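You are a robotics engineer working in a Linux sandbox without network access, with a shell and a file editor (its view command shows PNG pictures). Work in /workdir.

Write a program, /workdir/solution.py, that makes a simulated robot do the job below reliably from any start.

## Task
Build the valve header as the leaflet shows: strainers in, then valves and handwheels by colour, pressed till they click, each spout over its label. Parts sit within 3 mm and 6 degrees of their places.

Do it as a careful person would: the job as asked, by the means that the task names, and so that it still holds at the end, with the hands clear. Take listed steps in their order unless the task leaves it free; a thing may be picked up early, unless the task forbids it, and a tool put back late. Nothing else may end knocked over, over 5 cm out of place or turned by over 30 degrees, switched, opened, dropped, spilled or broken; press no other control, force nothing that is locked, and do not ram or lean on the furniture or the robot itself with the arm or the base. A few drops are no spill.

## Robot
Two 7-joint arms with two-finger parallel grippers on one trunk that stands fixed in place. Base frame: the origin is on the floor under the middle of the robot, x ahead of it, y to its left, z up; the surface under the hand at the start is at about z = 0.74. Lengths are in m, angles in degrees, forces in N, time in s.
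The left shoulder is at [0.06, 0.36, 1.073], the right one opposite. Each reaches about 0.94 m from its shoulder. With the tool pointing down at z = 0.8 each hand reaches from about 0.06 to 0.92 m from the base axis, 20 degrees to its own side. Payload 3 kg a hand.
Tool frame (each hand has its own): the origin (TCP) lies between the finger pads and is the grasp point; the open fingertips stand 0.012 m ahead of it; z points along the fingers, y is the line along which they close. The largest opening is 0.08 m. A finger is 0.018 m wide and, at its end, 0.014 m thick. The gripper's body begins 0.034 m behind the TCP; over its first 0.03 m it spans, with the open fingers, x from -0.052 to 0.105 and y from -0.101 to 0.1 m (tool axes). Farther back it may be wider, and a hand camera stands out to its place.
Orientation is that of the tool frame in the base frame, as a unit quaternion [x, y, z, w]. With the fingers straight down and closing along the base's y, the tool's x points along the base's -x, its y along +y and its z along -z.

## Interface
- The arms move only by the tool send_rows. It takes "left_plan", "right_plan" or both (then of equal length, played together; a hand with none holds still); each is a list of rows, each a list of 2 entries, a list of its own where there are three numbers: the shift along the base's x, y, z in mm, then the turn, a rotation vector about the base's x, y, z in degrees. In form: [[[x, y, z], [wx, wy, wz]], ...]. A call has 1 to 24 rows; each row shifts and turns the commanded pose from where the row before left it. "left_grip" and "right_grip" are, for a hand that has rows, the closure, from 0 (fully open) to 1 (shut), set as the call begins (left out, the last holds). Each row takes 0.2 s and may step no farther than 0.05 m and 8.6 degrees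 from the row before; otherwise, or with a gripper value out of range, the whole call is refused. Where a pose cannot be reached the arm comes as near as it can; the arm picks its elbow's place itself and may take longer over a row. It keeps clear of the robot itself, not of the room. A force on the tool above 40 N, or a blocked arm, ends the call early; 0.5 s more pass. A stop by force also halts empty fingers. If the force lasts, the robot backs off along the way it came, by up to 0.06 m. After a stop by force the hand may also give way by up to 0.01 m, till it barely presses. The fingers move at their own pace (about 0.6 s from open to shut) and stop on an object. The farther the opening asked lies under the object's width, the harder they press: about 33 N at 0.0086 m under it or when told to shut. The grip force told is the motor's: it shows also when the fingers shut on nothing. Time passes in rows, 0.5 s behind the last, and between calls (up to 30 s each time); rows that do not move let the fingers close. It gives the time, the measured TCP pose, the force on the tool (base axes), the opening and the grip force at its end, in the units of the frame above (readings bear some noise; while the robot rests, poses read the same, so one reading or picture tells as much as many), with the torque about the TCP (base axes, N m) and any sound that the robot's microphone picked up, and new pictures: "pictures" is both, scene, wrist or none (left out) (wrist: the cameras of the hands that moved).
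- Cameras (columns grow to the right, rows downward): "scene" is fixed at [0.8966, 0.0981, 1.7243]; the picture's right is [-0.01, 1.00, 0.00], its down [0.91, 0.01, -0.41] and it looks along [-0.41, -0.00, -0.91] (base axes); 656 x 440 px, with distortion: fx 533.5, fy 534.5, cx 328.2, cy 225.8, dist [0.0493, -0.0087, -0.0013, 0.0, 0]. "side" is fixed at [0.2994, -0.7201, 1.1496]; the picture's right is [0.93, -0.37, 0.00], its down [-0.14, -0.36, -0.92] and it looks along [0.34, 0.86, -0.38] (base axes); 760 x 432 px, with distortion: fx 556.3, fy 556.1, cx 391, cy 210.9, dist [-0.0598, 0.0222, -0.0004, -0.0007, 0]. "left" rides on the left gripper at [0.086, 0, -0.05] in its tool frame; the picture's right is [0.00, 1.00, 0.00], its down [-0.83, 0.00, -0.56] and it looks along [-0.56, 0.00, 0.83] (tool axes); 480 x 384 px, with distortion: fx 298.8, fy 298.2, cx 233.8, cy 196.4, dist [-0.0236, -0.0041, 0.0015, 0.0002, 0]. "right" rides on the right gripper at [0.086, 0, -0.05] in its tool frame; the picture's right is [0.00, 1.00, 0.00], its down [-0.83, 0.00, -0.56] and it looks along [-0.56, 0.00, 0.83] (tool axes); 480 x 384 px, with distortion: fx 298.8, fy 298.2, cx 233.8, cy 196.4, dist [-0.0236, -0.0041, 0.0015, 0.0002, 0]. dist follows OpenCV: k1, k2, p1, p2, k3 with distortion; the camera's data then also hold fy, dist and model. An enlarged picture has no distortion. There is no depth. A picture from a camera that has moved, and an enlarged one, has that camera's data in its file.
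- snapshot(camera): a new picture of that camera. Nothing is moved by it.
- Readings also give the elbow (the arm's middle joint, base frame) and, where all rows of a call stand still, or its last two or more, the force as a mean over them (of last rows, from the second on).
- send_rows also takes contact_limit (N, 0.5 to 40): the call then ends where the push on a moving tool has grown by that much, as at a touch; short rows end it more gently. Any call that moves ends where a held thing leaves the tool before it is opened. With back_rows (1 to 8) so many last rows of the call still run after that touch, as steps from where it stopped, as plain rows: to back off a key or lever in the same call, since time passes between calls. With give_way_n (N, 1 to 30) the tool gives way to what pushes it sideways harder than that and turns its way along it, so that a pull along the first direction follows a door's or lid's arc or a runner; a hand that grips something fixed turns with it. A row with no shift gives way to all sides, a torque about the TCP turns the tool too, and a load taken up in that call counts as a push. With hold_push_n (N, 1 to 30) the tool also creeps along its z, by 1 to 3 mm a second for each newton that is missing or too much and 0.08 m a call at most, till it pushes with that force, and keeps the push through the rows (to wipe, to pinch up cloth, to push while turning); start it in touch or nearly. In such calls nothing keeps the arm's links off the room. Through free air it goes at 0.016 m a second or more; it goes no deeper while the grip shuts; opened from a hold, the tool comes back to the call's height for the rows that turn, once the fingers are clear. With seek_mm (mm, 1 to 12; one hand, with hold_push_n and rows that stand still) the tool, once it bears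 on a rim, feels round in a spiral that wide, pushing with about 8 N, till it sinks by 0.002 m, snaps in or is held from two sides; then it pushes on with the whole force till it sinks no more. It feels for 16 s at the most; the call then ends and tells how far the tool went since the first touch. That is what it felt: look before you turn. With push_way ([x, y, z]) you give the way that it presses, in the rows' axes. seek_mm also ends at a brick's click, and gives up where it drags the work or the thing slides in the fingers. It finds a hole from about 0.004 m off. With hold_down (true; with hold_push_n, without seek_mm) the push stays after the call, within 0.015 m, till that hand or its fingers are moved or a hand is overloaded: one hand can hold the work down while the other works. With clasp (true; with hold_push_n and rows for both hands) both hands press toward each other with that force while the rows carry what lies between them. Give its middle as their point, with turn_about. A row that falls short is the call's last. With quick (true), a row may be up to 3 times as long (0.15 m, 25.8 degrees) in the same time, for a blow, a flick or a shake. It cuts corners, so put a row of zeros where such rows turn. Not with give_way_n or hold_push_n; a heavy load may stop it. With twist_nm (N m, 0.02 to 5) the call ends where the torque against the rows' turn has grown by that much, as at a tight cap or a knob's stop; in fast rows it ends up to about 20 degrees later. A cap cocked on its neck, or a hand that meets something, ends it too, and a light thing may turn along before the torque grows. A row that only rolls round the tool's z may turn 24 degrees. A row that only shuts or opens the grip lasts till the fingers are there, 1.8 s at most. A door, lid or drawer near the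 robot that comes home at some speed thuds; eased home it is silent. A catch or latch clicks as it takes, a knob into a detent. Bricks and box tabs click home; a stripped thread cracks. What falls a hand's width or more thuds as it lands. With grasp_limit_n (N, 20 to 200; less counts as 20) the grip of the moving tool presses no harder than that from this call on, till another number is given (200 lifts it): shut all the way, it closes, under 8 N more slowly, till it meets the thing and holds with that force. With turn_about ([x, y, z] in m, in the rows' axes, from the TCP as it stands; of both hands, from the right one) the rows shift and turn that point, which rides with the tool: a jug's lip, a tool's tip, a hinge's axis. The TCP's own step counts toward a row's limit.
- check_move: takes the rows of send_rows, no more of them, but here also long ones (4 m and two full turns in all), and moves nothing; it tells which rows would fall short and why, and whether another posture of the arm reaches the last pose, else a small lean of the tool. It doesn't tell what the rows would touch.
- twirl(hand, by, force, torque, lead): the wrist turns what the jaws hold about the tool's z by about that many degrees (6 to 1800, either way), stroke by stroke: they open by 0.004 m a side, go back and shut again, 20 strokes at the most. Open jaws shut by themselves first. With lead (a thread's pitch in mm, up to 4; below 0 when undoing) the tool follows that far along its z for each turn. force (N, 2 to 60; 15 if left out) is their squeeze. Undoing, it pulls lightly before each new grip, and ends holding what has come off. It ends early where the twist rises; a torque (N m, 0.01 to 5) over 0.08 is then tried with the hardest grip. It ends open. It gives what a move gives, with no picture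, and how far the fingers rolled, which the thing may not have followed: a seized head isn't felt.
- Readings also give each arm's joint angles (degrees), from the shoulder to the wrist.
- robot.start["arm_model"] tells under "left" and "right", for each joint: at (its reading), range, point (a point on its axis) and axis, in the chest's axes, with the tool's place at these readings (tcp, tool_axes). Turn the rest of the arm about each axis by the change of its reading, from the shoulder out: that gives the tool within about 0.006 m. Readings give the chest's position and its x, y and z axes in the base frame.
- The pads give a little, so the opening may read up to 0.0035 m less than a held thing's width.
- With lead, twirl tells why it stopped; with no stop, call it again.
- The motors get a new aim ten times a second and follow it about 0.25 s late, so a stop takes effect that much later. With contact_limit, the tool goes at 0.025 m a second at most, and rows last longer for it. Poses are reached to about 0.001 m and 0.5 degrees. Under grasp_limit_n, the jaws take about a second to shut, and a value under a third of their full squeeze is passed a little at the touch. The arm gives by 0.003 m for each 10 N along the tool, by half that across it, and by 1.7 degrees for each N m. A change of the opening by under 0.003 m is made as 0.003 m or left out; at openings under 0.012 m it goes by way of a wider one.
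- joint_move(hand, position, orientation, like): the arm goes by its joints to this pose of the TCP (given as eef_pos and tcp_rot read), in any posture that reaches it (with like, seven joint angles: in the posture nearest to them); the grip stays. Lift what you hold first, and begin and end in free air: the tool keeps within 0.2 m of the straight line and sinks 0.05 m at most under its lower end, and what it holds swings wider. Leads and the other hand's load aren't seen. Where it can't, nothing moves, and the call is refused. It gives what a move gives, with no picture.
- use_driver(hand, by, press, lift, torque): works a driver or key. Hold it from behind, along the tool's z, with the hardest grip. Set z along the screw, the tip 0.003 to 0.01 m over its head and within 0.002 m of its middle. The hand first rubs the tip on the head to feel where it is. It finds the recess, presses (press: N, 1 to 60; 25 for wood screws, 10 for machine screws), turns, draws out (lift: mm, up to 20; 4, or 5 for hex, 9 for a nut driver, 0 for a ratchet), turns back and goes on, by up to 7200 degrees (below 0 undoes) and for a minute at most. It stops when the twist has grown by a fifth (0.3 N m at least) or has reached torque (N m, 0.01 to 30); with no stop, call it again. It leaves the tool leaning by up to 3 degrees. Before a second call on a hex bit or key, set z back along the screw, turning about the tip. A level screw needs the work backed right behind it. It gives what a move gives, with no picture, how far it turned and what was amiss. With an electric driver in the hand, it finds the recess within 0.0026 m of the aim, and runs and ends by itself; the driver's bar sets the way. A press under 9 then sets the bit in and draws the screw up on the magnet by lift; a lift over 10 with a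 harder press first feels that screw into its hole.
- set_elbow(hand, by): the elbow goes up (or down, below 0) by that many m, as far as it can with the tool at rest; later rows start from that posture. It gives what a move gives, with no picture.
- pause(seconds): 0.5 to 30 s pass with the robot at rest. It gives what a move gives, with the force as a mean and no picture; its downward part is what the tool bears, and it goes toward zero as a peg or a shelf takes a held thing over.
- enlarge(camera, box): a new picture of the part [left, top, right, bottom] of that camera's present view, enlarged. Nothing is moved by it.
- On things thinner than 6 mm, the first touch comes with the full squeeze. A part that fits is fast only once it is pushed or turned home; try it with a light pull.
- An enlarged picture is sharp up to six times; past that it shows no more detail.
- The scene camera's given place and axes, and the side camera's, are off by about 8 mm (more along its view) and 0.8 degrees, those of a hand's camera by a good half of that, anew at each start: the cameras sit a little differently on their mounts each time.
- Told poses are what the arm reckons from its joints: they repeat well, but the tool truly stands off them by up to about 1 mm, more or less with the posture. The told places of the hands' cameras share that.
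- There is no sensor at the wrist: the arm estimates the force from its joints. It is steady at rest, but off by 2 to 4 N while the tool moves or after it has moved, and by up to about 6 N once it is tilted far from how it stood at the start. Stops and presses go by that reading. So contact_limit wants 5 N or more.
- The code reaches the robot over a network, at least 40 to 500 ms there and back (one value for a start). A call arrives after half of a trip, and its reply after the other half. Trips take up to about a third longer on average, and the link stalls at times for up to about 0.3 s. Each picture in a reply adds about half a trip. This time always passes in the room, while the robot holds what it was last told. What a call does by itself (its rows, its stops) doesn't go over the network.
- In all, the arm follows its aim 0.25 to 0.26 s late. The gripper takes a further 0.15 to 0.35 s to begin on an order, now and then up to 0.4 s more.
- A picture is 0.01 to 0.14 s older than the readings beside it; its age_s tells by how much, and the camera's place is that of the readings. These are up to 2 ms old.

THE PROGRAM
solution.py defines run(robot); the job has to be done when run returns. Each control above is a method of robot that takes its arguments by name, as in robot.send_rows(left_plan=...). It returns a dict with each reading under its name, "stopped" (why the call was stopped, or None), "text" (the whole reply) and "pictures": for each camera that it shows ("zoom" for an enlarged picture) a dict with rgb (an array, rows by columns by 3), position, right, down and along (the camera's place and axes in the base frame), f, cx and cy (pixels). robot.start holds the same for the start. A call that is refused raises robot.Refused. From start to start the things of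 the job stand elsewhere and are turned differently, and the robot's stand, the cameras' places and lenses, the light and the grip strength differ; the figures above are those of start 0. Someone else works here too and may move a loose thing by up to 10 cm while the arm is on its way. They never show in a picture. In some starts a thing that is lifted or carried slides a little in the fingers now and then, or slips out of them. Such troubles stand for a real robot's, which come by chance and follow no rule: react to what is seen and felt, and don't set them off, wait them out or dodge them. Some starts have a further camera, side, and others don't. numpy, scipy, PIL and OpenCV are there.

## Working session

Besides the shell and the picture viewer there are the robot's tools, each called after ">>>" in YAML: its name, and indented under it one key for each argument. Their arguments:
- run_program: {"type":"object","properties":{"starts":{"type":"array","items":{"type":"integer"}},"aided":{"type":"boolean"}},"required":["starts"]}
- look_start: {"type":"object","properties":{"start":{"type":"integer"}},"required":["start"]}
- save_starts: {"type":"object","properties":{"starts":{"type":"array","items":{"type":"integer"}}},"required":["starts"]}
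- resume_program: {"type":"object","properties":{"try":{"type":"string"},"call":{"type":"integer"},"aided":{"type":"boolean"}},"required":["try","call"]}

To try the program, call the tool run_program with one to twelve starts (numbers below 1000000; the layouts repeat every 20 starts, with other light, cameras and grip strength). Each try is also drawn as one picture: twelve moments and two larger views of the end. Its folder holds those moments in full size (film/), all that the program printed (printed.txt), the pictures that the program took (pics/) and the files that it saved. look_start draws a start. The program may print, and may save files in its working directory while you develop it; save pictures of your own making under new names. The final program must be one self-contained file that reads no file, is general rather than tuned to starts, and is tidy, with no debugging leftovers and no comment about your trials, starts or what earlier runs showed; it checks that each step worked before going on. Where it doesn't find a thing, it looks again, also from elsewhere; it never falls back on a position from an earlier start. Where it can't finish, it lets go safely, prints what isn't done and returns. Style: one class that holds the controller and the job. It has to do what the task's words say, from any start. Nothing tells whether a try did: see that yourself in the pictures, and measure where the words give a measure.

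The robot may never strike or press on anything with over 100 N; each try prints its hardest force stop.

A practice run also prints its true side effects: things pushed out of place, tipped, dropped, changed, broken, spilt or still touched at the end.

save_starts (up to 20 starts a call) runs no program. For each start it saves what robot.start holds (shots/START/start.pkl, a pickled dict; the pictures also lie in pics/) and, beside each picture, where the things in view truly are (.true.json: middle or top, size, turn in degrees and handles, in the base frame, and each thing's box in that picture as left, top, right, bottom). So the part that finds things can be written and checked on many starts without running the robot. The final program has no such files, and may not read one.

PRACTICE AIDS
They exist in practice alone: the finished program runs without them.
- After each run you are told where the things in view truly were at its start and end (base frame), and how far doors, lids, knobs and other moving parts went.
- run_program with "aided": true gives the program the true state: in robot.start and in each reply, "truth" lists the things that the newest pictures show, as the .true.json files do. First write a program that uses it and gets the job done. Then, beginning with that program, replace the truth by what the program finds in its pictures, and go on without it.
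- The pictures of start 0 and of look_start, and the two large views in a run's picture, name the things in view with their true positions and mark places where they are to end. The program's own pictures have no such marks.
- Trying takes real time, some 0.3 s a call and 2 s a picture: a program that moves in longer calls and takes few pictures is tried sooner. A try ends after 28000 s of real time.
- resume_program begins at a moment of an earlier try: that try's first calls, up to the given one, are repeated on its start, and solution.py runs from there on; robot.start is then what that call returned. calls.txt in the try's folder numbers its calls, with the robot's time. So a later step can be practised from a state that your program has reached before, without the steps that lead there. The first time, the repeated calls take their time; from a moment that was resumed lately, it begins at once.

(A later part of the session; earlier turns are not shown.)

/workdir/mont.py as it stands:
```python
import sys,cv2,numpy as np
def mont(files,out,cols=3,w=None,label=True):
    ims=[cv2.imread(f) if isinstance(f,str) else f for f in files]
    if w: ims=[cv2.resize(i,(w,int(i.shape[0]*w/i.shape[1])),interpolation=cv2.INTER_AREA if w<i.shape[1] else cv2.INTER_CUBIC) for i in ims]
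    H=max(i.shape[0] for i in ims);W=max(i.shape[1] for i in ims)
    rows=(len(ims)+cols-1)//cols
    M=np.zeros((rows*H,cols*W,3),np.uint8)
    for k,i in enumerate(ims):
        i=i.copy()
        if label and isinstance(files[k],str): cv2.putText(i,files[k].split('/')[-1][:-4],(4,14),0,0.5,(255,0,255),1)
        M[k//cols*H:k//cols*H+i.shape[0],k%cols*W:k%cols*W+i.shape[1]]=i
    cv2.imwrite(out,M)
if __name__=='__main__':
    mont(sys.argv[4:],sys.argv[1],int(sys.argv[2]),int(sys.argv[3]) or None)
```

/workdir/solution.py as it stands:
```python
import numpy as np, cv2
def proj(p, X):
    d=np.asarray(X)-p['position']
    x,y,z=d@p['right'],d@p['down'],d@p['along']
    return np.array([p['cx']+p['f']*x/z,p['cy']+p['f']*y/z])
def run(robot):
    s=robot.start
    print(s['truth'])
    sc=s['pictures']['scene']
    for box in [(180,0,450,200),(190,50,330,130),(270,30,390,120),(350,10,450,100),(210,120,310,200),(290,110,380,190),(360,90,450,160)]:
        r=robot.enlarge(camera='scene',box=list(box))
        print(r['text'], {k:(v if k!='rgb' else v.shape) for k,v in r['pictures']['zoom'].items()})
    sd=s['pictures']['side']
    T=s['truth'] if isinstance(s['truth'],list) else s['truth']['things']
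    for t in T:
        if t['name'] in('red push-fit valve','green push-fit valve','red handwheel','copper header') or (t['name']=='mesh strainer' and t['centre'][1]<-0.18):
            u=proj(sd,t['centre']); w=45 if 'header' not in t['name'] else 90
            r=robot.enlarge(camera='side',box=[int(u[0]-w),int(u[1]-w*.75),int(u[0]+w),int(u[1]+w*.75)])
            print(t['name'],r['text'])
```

View /workdir/tmp/a.jpg

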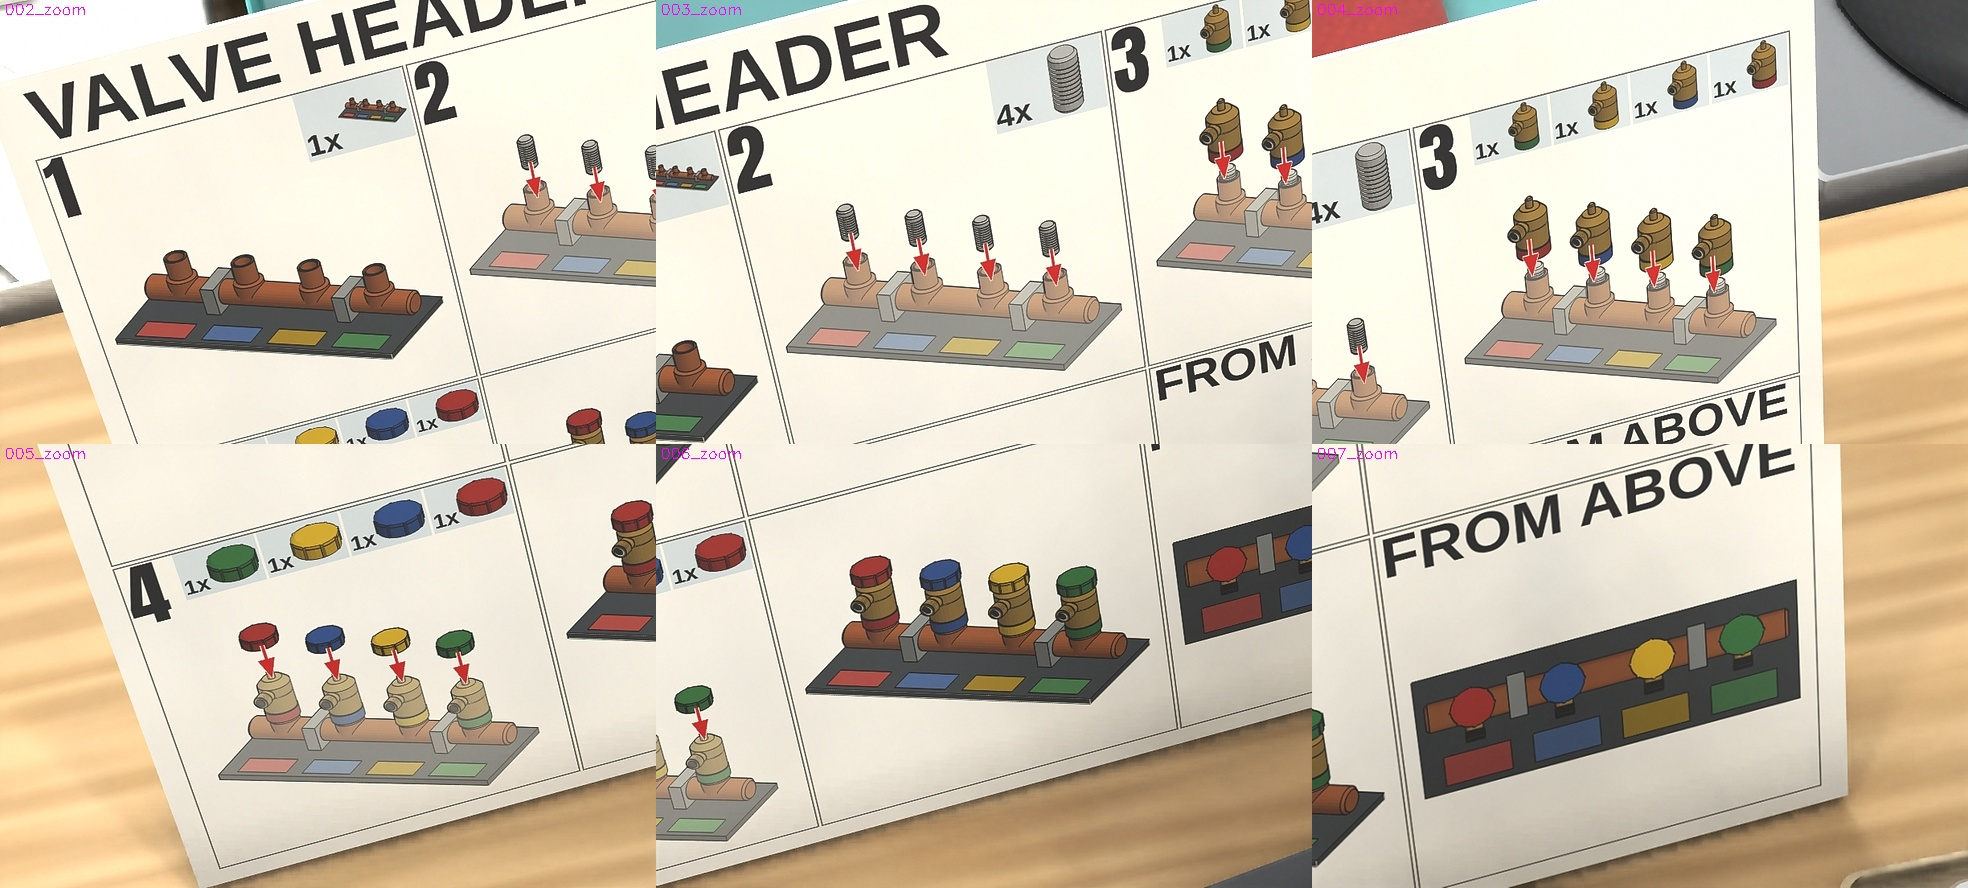

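View /workdir/tmp/b.jpg

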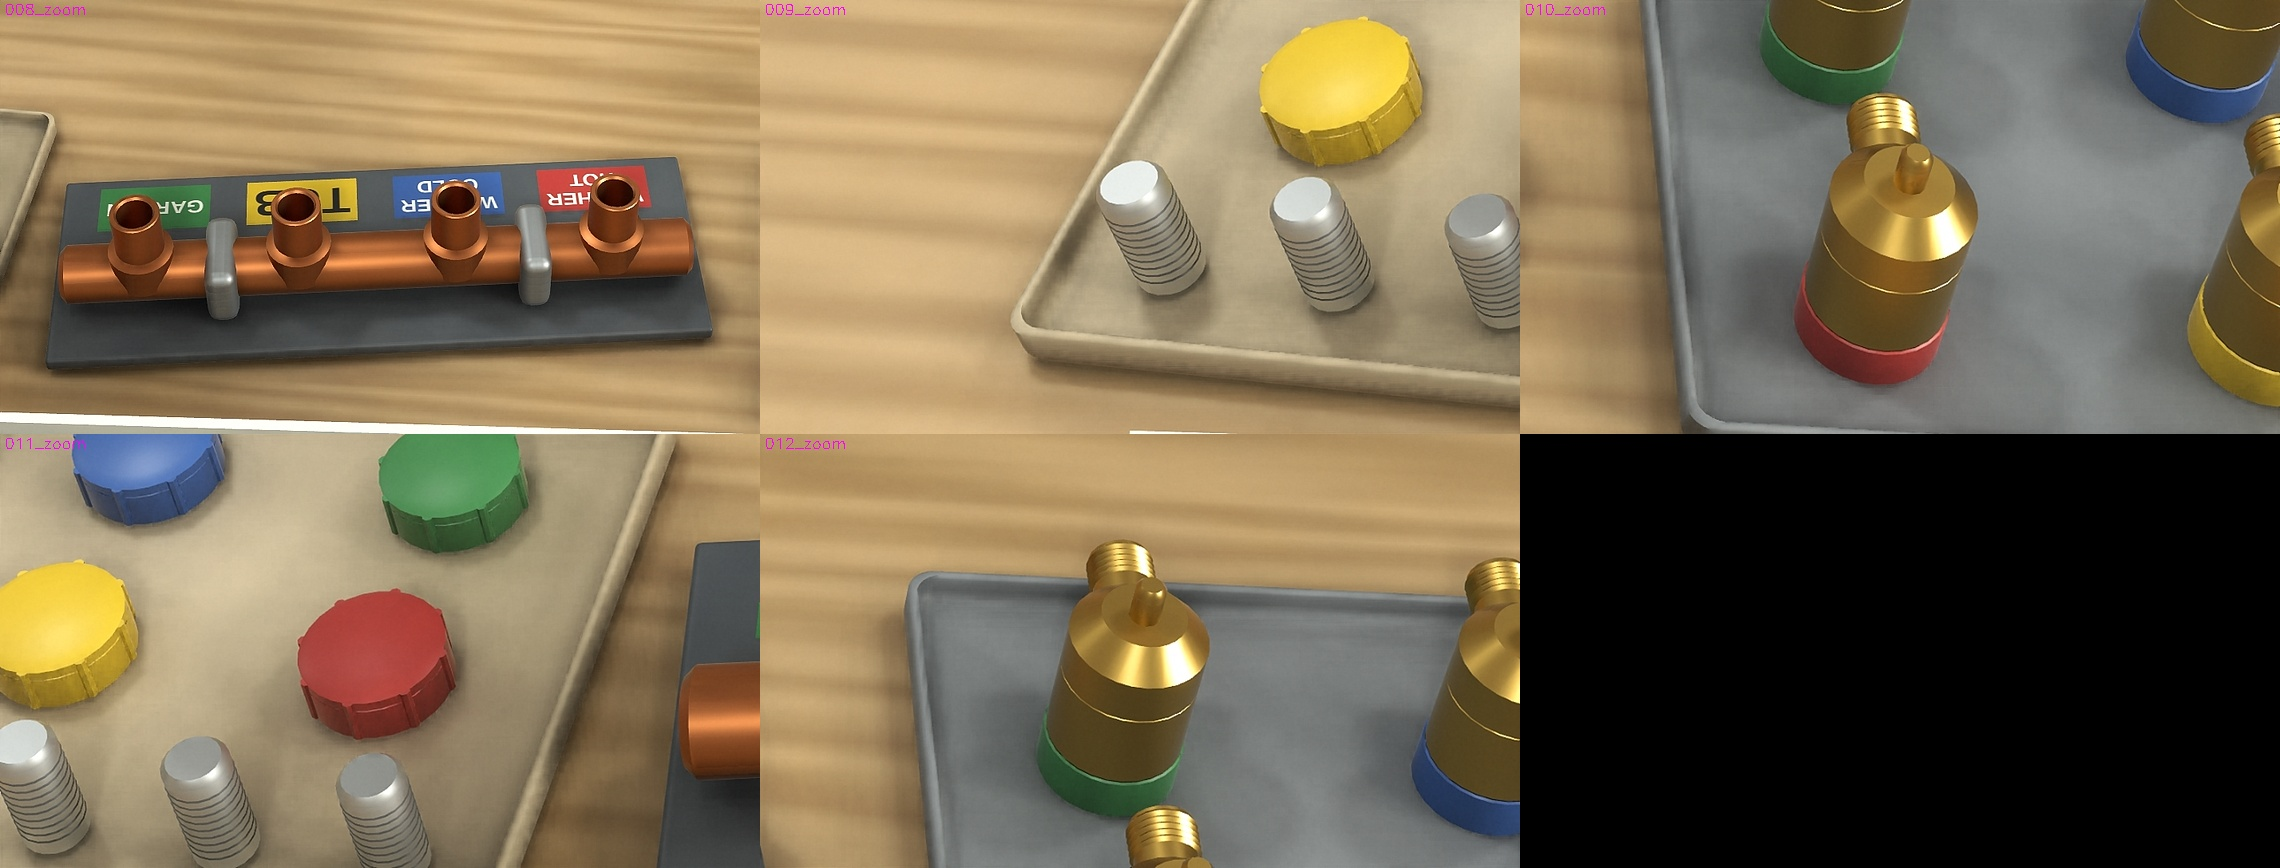

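```bash
cd /workdir; cat > base.py <<'EOF'
import numpy as np, cv2, pickle, os, time
from scipy.spatial.transform import Rotation as Rot
DOWN=np.diag([-1.,1.,-1.])
def Rz(d): return Rot.from_euler('z',d,degrees=True).as_matrix()
def Ry(d): return Rot.from_euler('y',d,degrees=True).as_matrix()
def Rx(d): return Rot.from_euler('x',d,degrees=True).as_matrix()
def proj(p, X):
    d=np.asarray(X)-p['position']
    x,y,z=d@p['right'],d@p['down'],d@p['along']
    return np.array([p['cx']+p['f']*x/z,p['cy']+p['f']*y/z])
class B:
    def __init__(s,robot):
        s.r=robot; s.st=dict(robot.start); s.n=0; s.log=[]
        s.truth=robot.start.get('truth')
    def upd(s,r):
        s.st.update({k:v for k,v in r.items() if k not in('pictures',)})
        if r.get('truth'): s.truth=r['truth']
        return r
    def pos(s,h): return np.array(s.st[h+'_eef_pos'])
    def R(s,h): return Rot.from_quat(s.st[h+'_tcp_rot']).as_matrix()
    def show(s,h,r,tag=''):
        extra=[l for l in r['text'].split('\n') if not l.startswith(('left_','right_','chest','time'))]
        e=Rot.from_matrix(s.R(h)@DOWN.T).as_rotvec(degrees=True)
        print(f"{tag} t={r.get('time')} p={s.pos(h)} rv={e.round(2)} F={s.st[h+'_contact_force']} M={s.st[h+'_moment']} w={s.st[h+'_grip_width']} ff={s.st[h+'_finger_force']} stop={r['stopped']} {extra}")
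    def go(s,h,p=None,R=None,step=40,tag='go',**kw):
        p=s.pos(h) if p is None else np.array(p,float)
        R=s.R(h) if R is None else R
        d=(p-s.pos(h))*1000; w=Rot.from_matrix(R@s.R(h).T).as_rotvec(degrees=True)
        n=int(max(1,np.ceil(np.linalg.norm(d)/step),np.ceil(np.linalg.norm(w)/8)))
        n=min(n,24)
        if 'grip' in kw: kw[h+'_grip']=kw.pop('grip')
        r=s.upd(s.r.send_rows(**{h+'_plan':[[(d/n).tolist(),(w/n).tolist()]]*n},**kw))
        s.show(h,r,tag+f' aim={p.round(4)}')
        return r
    def rows(s,h,rows,tag='rows',**kw):
        if 'grip' in kw: kw[h+'_grip']=kw.pop('grip')
        r=s.upd(s.r.send_rows(**{h+'_plan':[[list(map(float,x)),[0,0,0]] for x in rows]},**kw)); s.show(h,r,tag); return r
    def grip(s,h,w,**kw): return s.rows(h,[[0,0,0]],tag=f'grip{w}',grip=float(np.clip(1-w/0.08,0,1)),**kw)
    def save(s,name,cam,p,r):
        pickle.dump(dict(pic=p,cam=cam,st={k:v for k,v in s.st.items() if k not in('pictures','arm_model','truth')},truth=r.get('truth')),open(f'{s.n:03d}_{name}.pkl','wb')); s.n+=1
    def snap(s,cam,name=''):
        r=s.upd(s.r.snapshot(camera=cam)); p=r['pictures'][cam]; s.save(name or cam,cam,p,r); return p
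    def zoom(s,cam,box,name=''):
        r=s.upd(s.r.enlarge(camera=cam,box=[int(b) for b in box])); p=r['pictures']['zoom']; s.save(name or 'z'+cam,cam,p,r); return p
    def zoomat(s,cam,p,X,k,name=''):
        u=proj(p,X); H,W=p['rgb'].shape[:2]; w,hh=W/k/2,H/k/2
        u=np.clip(u,[w,hh],[W-w,H-hh])
        return s.zoom(cam,[u[0]-w,u[1]-hh,u[0]+w,u[1]+hh],name)
    def things(s,name): return [t for t in s.truth if name in t['name']]
EOF
cat base.py > solution.py; cat >> solution.py <<'EOF'
def run(robot):
    print(os.getcwd())
    b=B(robot); T=robot.start['truth']
    sd=robot.start['pictures']['side']
    hd=[t for t in T if t['name']=='copper header'][0]; c=np.array(hd['centre'])
    for t in T:
        if t['name'] in('green push-fit valve','blue handwheel') or (t['name']=='mesh strainer' and t['centre'][1]<-0.28):
            b.zoomat('side',sd,t['centre'],6,'side')
    b.zoomat('side',sd,c+[0,-0.1,0],5,'side')
    b.go('left',[0.5,0.45,1.0],DOWN)
    h='right'
    for dx,dy,z,yaw,tilt in [(-0.02,0,0.93,0,0),(-0.02,-0.04,0.90,30,0),(-0.02,0.04,0.90,-30,0),(0.0,-0.12,0.86,0,0),(0.0,0.04,0.86,0,0),(-0.06,0,0.95,0,20)]:
        b.go(h,[c[0]+dx,c[1]+dy,z],Rz(yaw)@Ry(tilt)@DOWN)
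        p=b.snap(h)
        b.zoomat(h,p,[c[0]-0.02,c[1]-0.04,0.78],2.5)
    b.go(h,[0.62,-0.225,0.9],DOWN); p=b.snap(h)
    b.go(h,[0.681,-0.202,0.82],DOWN); p=b.snap(h); b.zoomat(h,p,[0.681,-0.202,0.77],4)
    b.go(h,[0.623,-0.18,0.82],DOWN); p=b.snap(h); b.zoomat(h,p,[0.623,-0.18,0.755],4)
    b.go(h,[0.5,-0.3,0.95],DOWN)
    h='left'
    b.go(h,[0.60,0.385,0.93],DOWN); p=b.snap(h)
    b.go(h,[0.572,0.335,0.86],DOWN); p=b.snap(h); b.zoomat(h,p,[0.572,0.335,0.78],2.5)
    b.go(h,[0.572,0.335,0.87],Rz(60)@DOWN); p=b.snap(h); b.zoomat(h,p,[0.572,0.335,0.78],2.5)
    b.grip(h,0.04); b.snap(h)
    b.grip(h,0.0); b.snap(h)
EOF
```

```text
(no output)
```

>>> run_program:
  starts: [0]
  aided: true

```text
start 0: the program ran to its end; ended at 31 s after 44 calls; force stops 0; side effects: none; picture: runs/003_start0/film.png
truly, at the start (base frame, m): copper header middle [0.608, 0.078, 0.778], turned -93.0 degrees; mesh strainer middle [0.681, -0.156, 0.764], turned -90.0 degrees; mesh strainer middle [0.681, -0.202, 0.764], turned -90.0 degrees; mesh strainer middle [0.681, -0.248, 0.764], turned -90.0 degrees; mesh strainer middle [0.681, -0.294, 0.764], turned -90.0 degrees; red push-fit valve middle [0.662, 0.335, 0.781], turned -90.0 degrees; red handwheel middle [0.623, -0.18, 0.753], turned -90.0 degrees; blue push-fit valve middle [0.572, 0.435, 0.781], turned -90.0 degrees; blue handwheel middle [0.557, -0.27, 0.753], turned -90.0 degrees; yellow push-fit valve middle [0.662, 0.435, 0.781], turned -90.0 degrees; yellow handwheel middle [0.623, -0.27, 0.753], turned -90.0 degrees; green push-fit valve middle [0.572, 0.335, 0.781], turned -90.0 degrees; green handwheel middle [0.557, -0.18, 0.753], turned -90.0 degrees; handwheel tray middle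 [0.615, -0.225, 0.747], turned -90.0 degrees; valve tray middle [0.615, 0.385, 0.747], turned -90.0 degrees; header leaflet middle [0.839, 0.095, 0.873], turned -91.0 degrees
truly, at the end (base frame, m): copper header middle [0.608, 0.078, 0.778], turned -93.0 degrees; mesh strainer middle [0.681, -0.156, 0.764], turned -90.0 degrees; mesh strainer middle [0.681, -0.202, 0.764], turned -90.0 degrees; mesh strainer middle [0.681, -0.248, 0.764], turned -90.0 degrees; mesh strainer middle [0.681, -0.294, 0.764], turned -90.0 degrees; red push-fit valve middle [0.662, 0.335, 0.781], turned -90.0 degrees; red handwheel middle [0.623, -0.18, 0.753], turned -90.0 degrees; blue push-fit valve middle [0.572, 0.435, 0.781], turned -90.0 degrees; blue handwheel middle [0.557, -0.27, 0.753], turned -90.0 degrees; yellow push-fit valve middle [0.662, 0.435, 0.781], turned -90.0 degrees; yellow handwheel middle [0.623, -0.27, 0.753], turned -90.0 degrees; green push-fit valve middle [0.572, 0.335, 0.781], turned -90.0 degrees; green handwheel middle [0.557, -0.18, 0.753], turned -90.0 degrees; valve tray middle [0.615, 0.385, 0.747], turned -90.0 degrees; handwheel tray middle [0.615, -0.225, 0.747], turned -90.0 degrees; header leaflet middle [0.839, 0.095, 0.873], turned -91.0 degrees
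0.46 0.11 0.34] F=[-1.2, -0.6, -2.2] M=[0.1, 0.19, 0.09] w=0.08 ff=0.0 stop=None ["right joints allow a turn about the tool's z of: [120.0, -270.0]"]
go aim=[0.608 0.118 0.86 ] t=12.9 p=[0.6084 0.1179 0.8595] rv=[-0.57  0.11 -0.11] F=[1.4, -0.8, -1.1] M=[0.19, 0.35, -0.04] w=0.08 ff=0.1 stop=None ["right joints allow a turn about the tool's z of: [90.0, -270.0]"]
go aim=[0.548 0.078 0.95 ] t=14.4 p=[0.5477 0.0774 0.9507] rv=[ 0.23 20.04 -0.23] F=[-1.1, -1.9, 0.2] M=[0.35, -0.06, -0.06] w=0.08 ff=0.0 stop=None ["right joints allow a turn about the tool's z of: [80.0, -270.0]"]
go aim=[ 0.62  -0.225  0.9  ] t=17.0 p=[ 0.6199 -0.2246  0.9005] rv=[0.23 0.34 0.34] F=[0.2, -0.6, -0.7] M=[0.11, 0.02, -0.1] w=0.08 ff=0.1 stop=None ["right joints allow a turn about the tool's z of: [110.0, -260.0]"]
go aim=[ 0.681 -0.202  0.82 ] t=18.4 p=[ 0.6807 -0.2025  0.8204] rv=[ 0.   -0.11 -0.23] F=[0.1, -1.1, 0.8] M=[0.35, 0.14, -0.19] w=0.08 ff=0.1 stop=None ["right joints allow a turn about the tool's z of: [130.0, -260.0]"]
go aim=[ 0.623 -0.18   0.82 ] t=19.8 p=[ 0.6226 -0.1798  0.8199] rv=[-0.11 -0.34 -0.34] F=[1.4, -0.9, 1.5] M=[0.07, 0.24, -0.02] w=0.08 ff=0.0 stop=None ["right joints allow a turn about the tool's z of: [140.0, -260.0]"]
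go aim=[ 0.5  -0.3   0.95] t=22.1 p=[ 0.5008 -0.2997  0.9497] rv=[ 0.11 -0.11  0.23] F=[0.9, -1.1, -0.2] M=[0.19, 0.22, -0.01] w=0.08 ff=0.0 stop=None ["right joints allow a turn about the tool's z of: [110.0, -220.0]"]
go aim=[0.6   0.385 0.93 ] t=23.5 p=[0.6011 0.3853 0.9306] rv=[ 0.11  0.11 -0.11] F=[-0.9, 0.4, 2.1] M=[0.06, 0.0, -0.03] w=0.08 ff=0.1 stop=None ["left joints allow a turn about the tool's z of: [210.0, -120.0]"]
go aim=[0.572 0.335 0.86 ] t=24.8 p=[0.571  0.3354 0.8593] rv=[ 0.11 -0.23  0.46] F=[-0.2, 0.4, 2.1] M=[-0.02, 0.17, -0.1] w=0.08 ff=0.2 stop=None ["left joints allow a turn about the tool's z of: [250.0, -160.0]"]
go aim=[0.572 0.335 0.87 ] t=27.4 p=[0.5724 0.3347 0.8704] rv=[-0.36 -0.12 60.  ] F=[1.6, -0.1, 0.6] M=[0.05, 0.2, -0.04] w=0.08 ff=0.0 stop=None ["left joints allow a turn about the tool's z of: [310.0, -100.0]"]
grip0.04 t=29.1 p=[0.5724 0.3347 0.8704] rv=[-0.24 -0.12 59.75] F=[1.6, -0.1, 0.6] M=[0.04, 0.2, -0.02] w=0.04 ff=0.1 stop=None ["left joints allow a turn about the tool's z of: [310.0, -100.0]"]
grip0.0 t=30.5 p=[0.5724 0.3347 0.8704] rv=[-0.36 -0.12 59.75] F=[1.6, 0.0, 0.6] M=[0.03, 0.19, -0.03] w=0.0 ff=26.0 stop=None ["left joints allow a turn about the tool's z of: [310.0, -100.0]"]
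```

```bash
cd /workdir; D=$(ls -d runs/* | tail -1); ls $D; cut -c1-250 $D/printed.txt
```

```text
000_side.pkl
001_side.pkl
002_side.pkl
003_side.pkl
004_right.pkl
005_zright.pkl
006_right.pkl
007_zright.pkl
008_right.pkl
009_zright.pkl
010_right.pkl
011_zright.pkl
012_right.pkl
013_zright.pkl
014_right.pkl
015_zright.pkl
016_right.pkl
017_right.pkl
018_zright.pkl
019_right.pkl
020_zright.pkl
021_left.pkl
022_left.pkl
023_zleft.pkl
024_left.pkl
025_zleft.pkl
026_left.pkl
027_left.pkl
calls.txt
film
film.png
pics
printed.txt
solution.py
/workdir/runs/003_start0
go aim=[0.5  0.45 1.  ] t=2.5 p=[0.4993 0.4503 0.9999] rv=[-0.11  0.   -0.11] F=[0.2, 1.9, 1.8] M=[-0.15, 0.08, -0.02] w=0.08 ff=0.0 stop=None ["left joints allow a turn about the tool's z of: [200.0, -130.0]"]
go aim=[0.588 0.078 0.93 ] t=4.9 p=[0.5879 0.078  0.93  ] rv=[-0.11  0.11 -0.11] F=[0.9, -0.9, 0.1] M=[0.31, 0.25, -0.07] w=0.08 ff=0.1 stop=None ["right joints allow a turn about the tool's z of: [80.0, -280.0]"]
go aim=[0.588 0.038 0.9  ] t=6.6 p=[0.588  0.0382 0.9005] rv=[ 0.   -0.12 30.16] F=[-1.0, 0.5, 0.0] M=[0.12, 0.14, 0.12] w=0.08 ff=0.1 stop=None ["right joints allow a turn about the tool's z of: [140.0, -250.0]"]
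go aim=[0.588 0.118 0.9  ] t=9.3 p=[0.5886 0.118  0.8993] rv=[ -0.12  -0.35 -30.16] F=[0.9, -0.9, -0.7] M=[0.35, 0.07, -0.06] w=0.08 ff=0.0 stop=None ["right joints allow a turn about the tool's z of: [60.0, -310.0]"]
go aim=[ 0.608 -0.042  0.86 ] t=11.2 p=[ 0.6075 -0.0417  0.8601] rv=[0.46 0.11 0.34] F=[-1.2, -0.6, -2.2] M=[0.1, 0.19, 0.09] w=0.08 ff=0.0 stop=None ["right joints allow a turn about the tool's z of: [120.0, -270.0]"]
go aim=[0.608 0.118 0.86 ] t=12.9 p=[0.6084 0.1179 0.8595] rv=[-0.57  0.11 -0.11] F=[1.4, -0.8, -1.1] M=[0.19, 0.35, -0.04] w=0.08 ff=0.1 stop=None ["right joints allow a turn about the tool's z of: [90.0, -270.0]"]
go aim=[0.548 0.078 0.95 ] t=14.4 p=[0.5477 0.0774 0.9507] rv=[ 0.23 20.04 -0.23] F=[-1.1, -1.9, 0.2] M=[0.35, -0.06, -0.06] w=0.08 ff=0.0 stop=None ["right joints allow a turn about the tool's z of: [80.0, -270.0]"]
go aim=[ 0.62  -0.225  0.9  ] t=17.0 p=[ 0.6199 -0.2246  0.9005] rv=[0.23 0.34 0.34] F=[0.2, -0.6, -0.7] M=[0.11, 0.02, -0.1] w=0.08 ff=0.1 stop=None ["right joints allow a turn about the tool's z of: [110.0, -260.0]"]
go aim=[ 0.681 -0.202  0.82 ] t=18.4 p=[ 0.6807 -0.2025  0.8204] rv=[ 0.   -0.11 -0.23] F=[0.1, -1.1, 0.8] M=[0.35, 0.14, -0.19] w=0.08 ff=0.1 stop=None ["right joints allow a turn about the tool's z of: [130.0, -260.0]"]
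go aim=[ 0.623 -0.18   0.82 ] t=19.8 p=[ 0.6226 -0.1798  0.8199] rv=[-0.11 -0.34 -0.34] F=[1.4, -0.9, 1.5] M=[0.07, 0.24, -0.02] w=0.08 ff=0.0 stop=None ["right joints allow a turn about the tool's z of: [140.0, -260.0]"]
go aim=[ 0.5  -0.3   0.95] t=22.1 p=[ 0.5008 -0.2997  0.9497] rv=[ 0.11 -0.11  0.23] F=[0.9, -1.1, -0.2] M=[0.19, 0.22, -0.01] w=0.08 ff=0.0 stop=None ["right joints allow a turn about the tool's z of: [110.0, -220.0]"]
go aim=[0.6   0.385 0.93 ] t=23.5 p=[0.6011 0.3853 0.9306] rv=[ 0.11  0.11 -0.11] F=[-0.9, 0.4, 2.1] M=[0.06, 0.0, -0.03] w=0.08 ff=0.1 stop=None ["left joints allow a turn about the tool's z of: [210.0, -120.0]"]
go aim=[0.572 0.335 0.86 ] t=24.8 p=[0.571  0.3354 0.8593] rv=[ 0.11 -0.23  0.46] F=[-0.2, 0.4, 2.1] M=[-0.02, 0.17, -0.1] w=0.08 ff=0.2 stop=None ["left joints allow a turn about the tool's z of: [250.0, -160.0]"]
go aim=[0.572 0.335 0.87 ] t=27.4 p=[0.5724 0.3347 0.8704] rv=[-0.36 -0.12 60.  ] F=[1.6, -0.1, 0.6] M=[0.05, 0.2, -0.04] w=0.08 ff=0.0 stop=None ["left joints allow a turn about the tool's z of: [310.0, -100.0]"]
grip0.04 t=29.1 p=[0.5724 0.3347 0.8704] rv=[-0.24 -0.12 59.75] F=[1.6, -0.1, 0.6] M=[0.04, 0.2, -0.02] w=0.04 ff=0.1 stop=None ["left joints allow a turn about the tool's z of: [310.0, -100.0]"]
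grip0.0 t=30.5 p=[0.5724 0.3347 0.8704] rv=[-0.36 -0.12 59.75] F=[1.6, 0.0, 0.6] M=[0.03, 0.19, -0.03] w=0.0 ff=26.0 stop=None ["left joints allow a turn about the tool's z of: [310.0, -100.0]"]
```

```bash
cd /workdir; cat > pk.py <<'EOF'
import pickle,glob,sys,cv2,numpy as np
from mont import mont
def load(d,n):
    f=glob.glob(f'{d}/{n:03d}_*.pkl')[0]
    return pickle.load(open(f,'rb'))
def show(d,ns,out='tmp/a.jpg',cols=4,w=None):
    ims=[]
    for n in ns:
        im=np.ascontiguousarray(load(d,n)['pic']['rgb'][:,:,::-1]); cv2.putText(im,str(n),(4,16),0,0.6,(255,0,255),2); ims.append(im)
    mont(ims,out,cols,w)
if __name__=='__main__':
    show(sys.argv[1],eval(sys.argv[2]),sys.argv[3],int(sys.argv[4]),int(sys.argv[5]) if len(sys.argv)>5 else None)
EOF
python3 pk.py runs/003_start0 "range(4)" tmp/a.jpg 2;python3 pk.py runs/003_start0 "[4,5,6,10,12,13,16,17,18,19,21,22,23,24,26,27]" tmp/b.jpg 4
```

```text
(no output)
```

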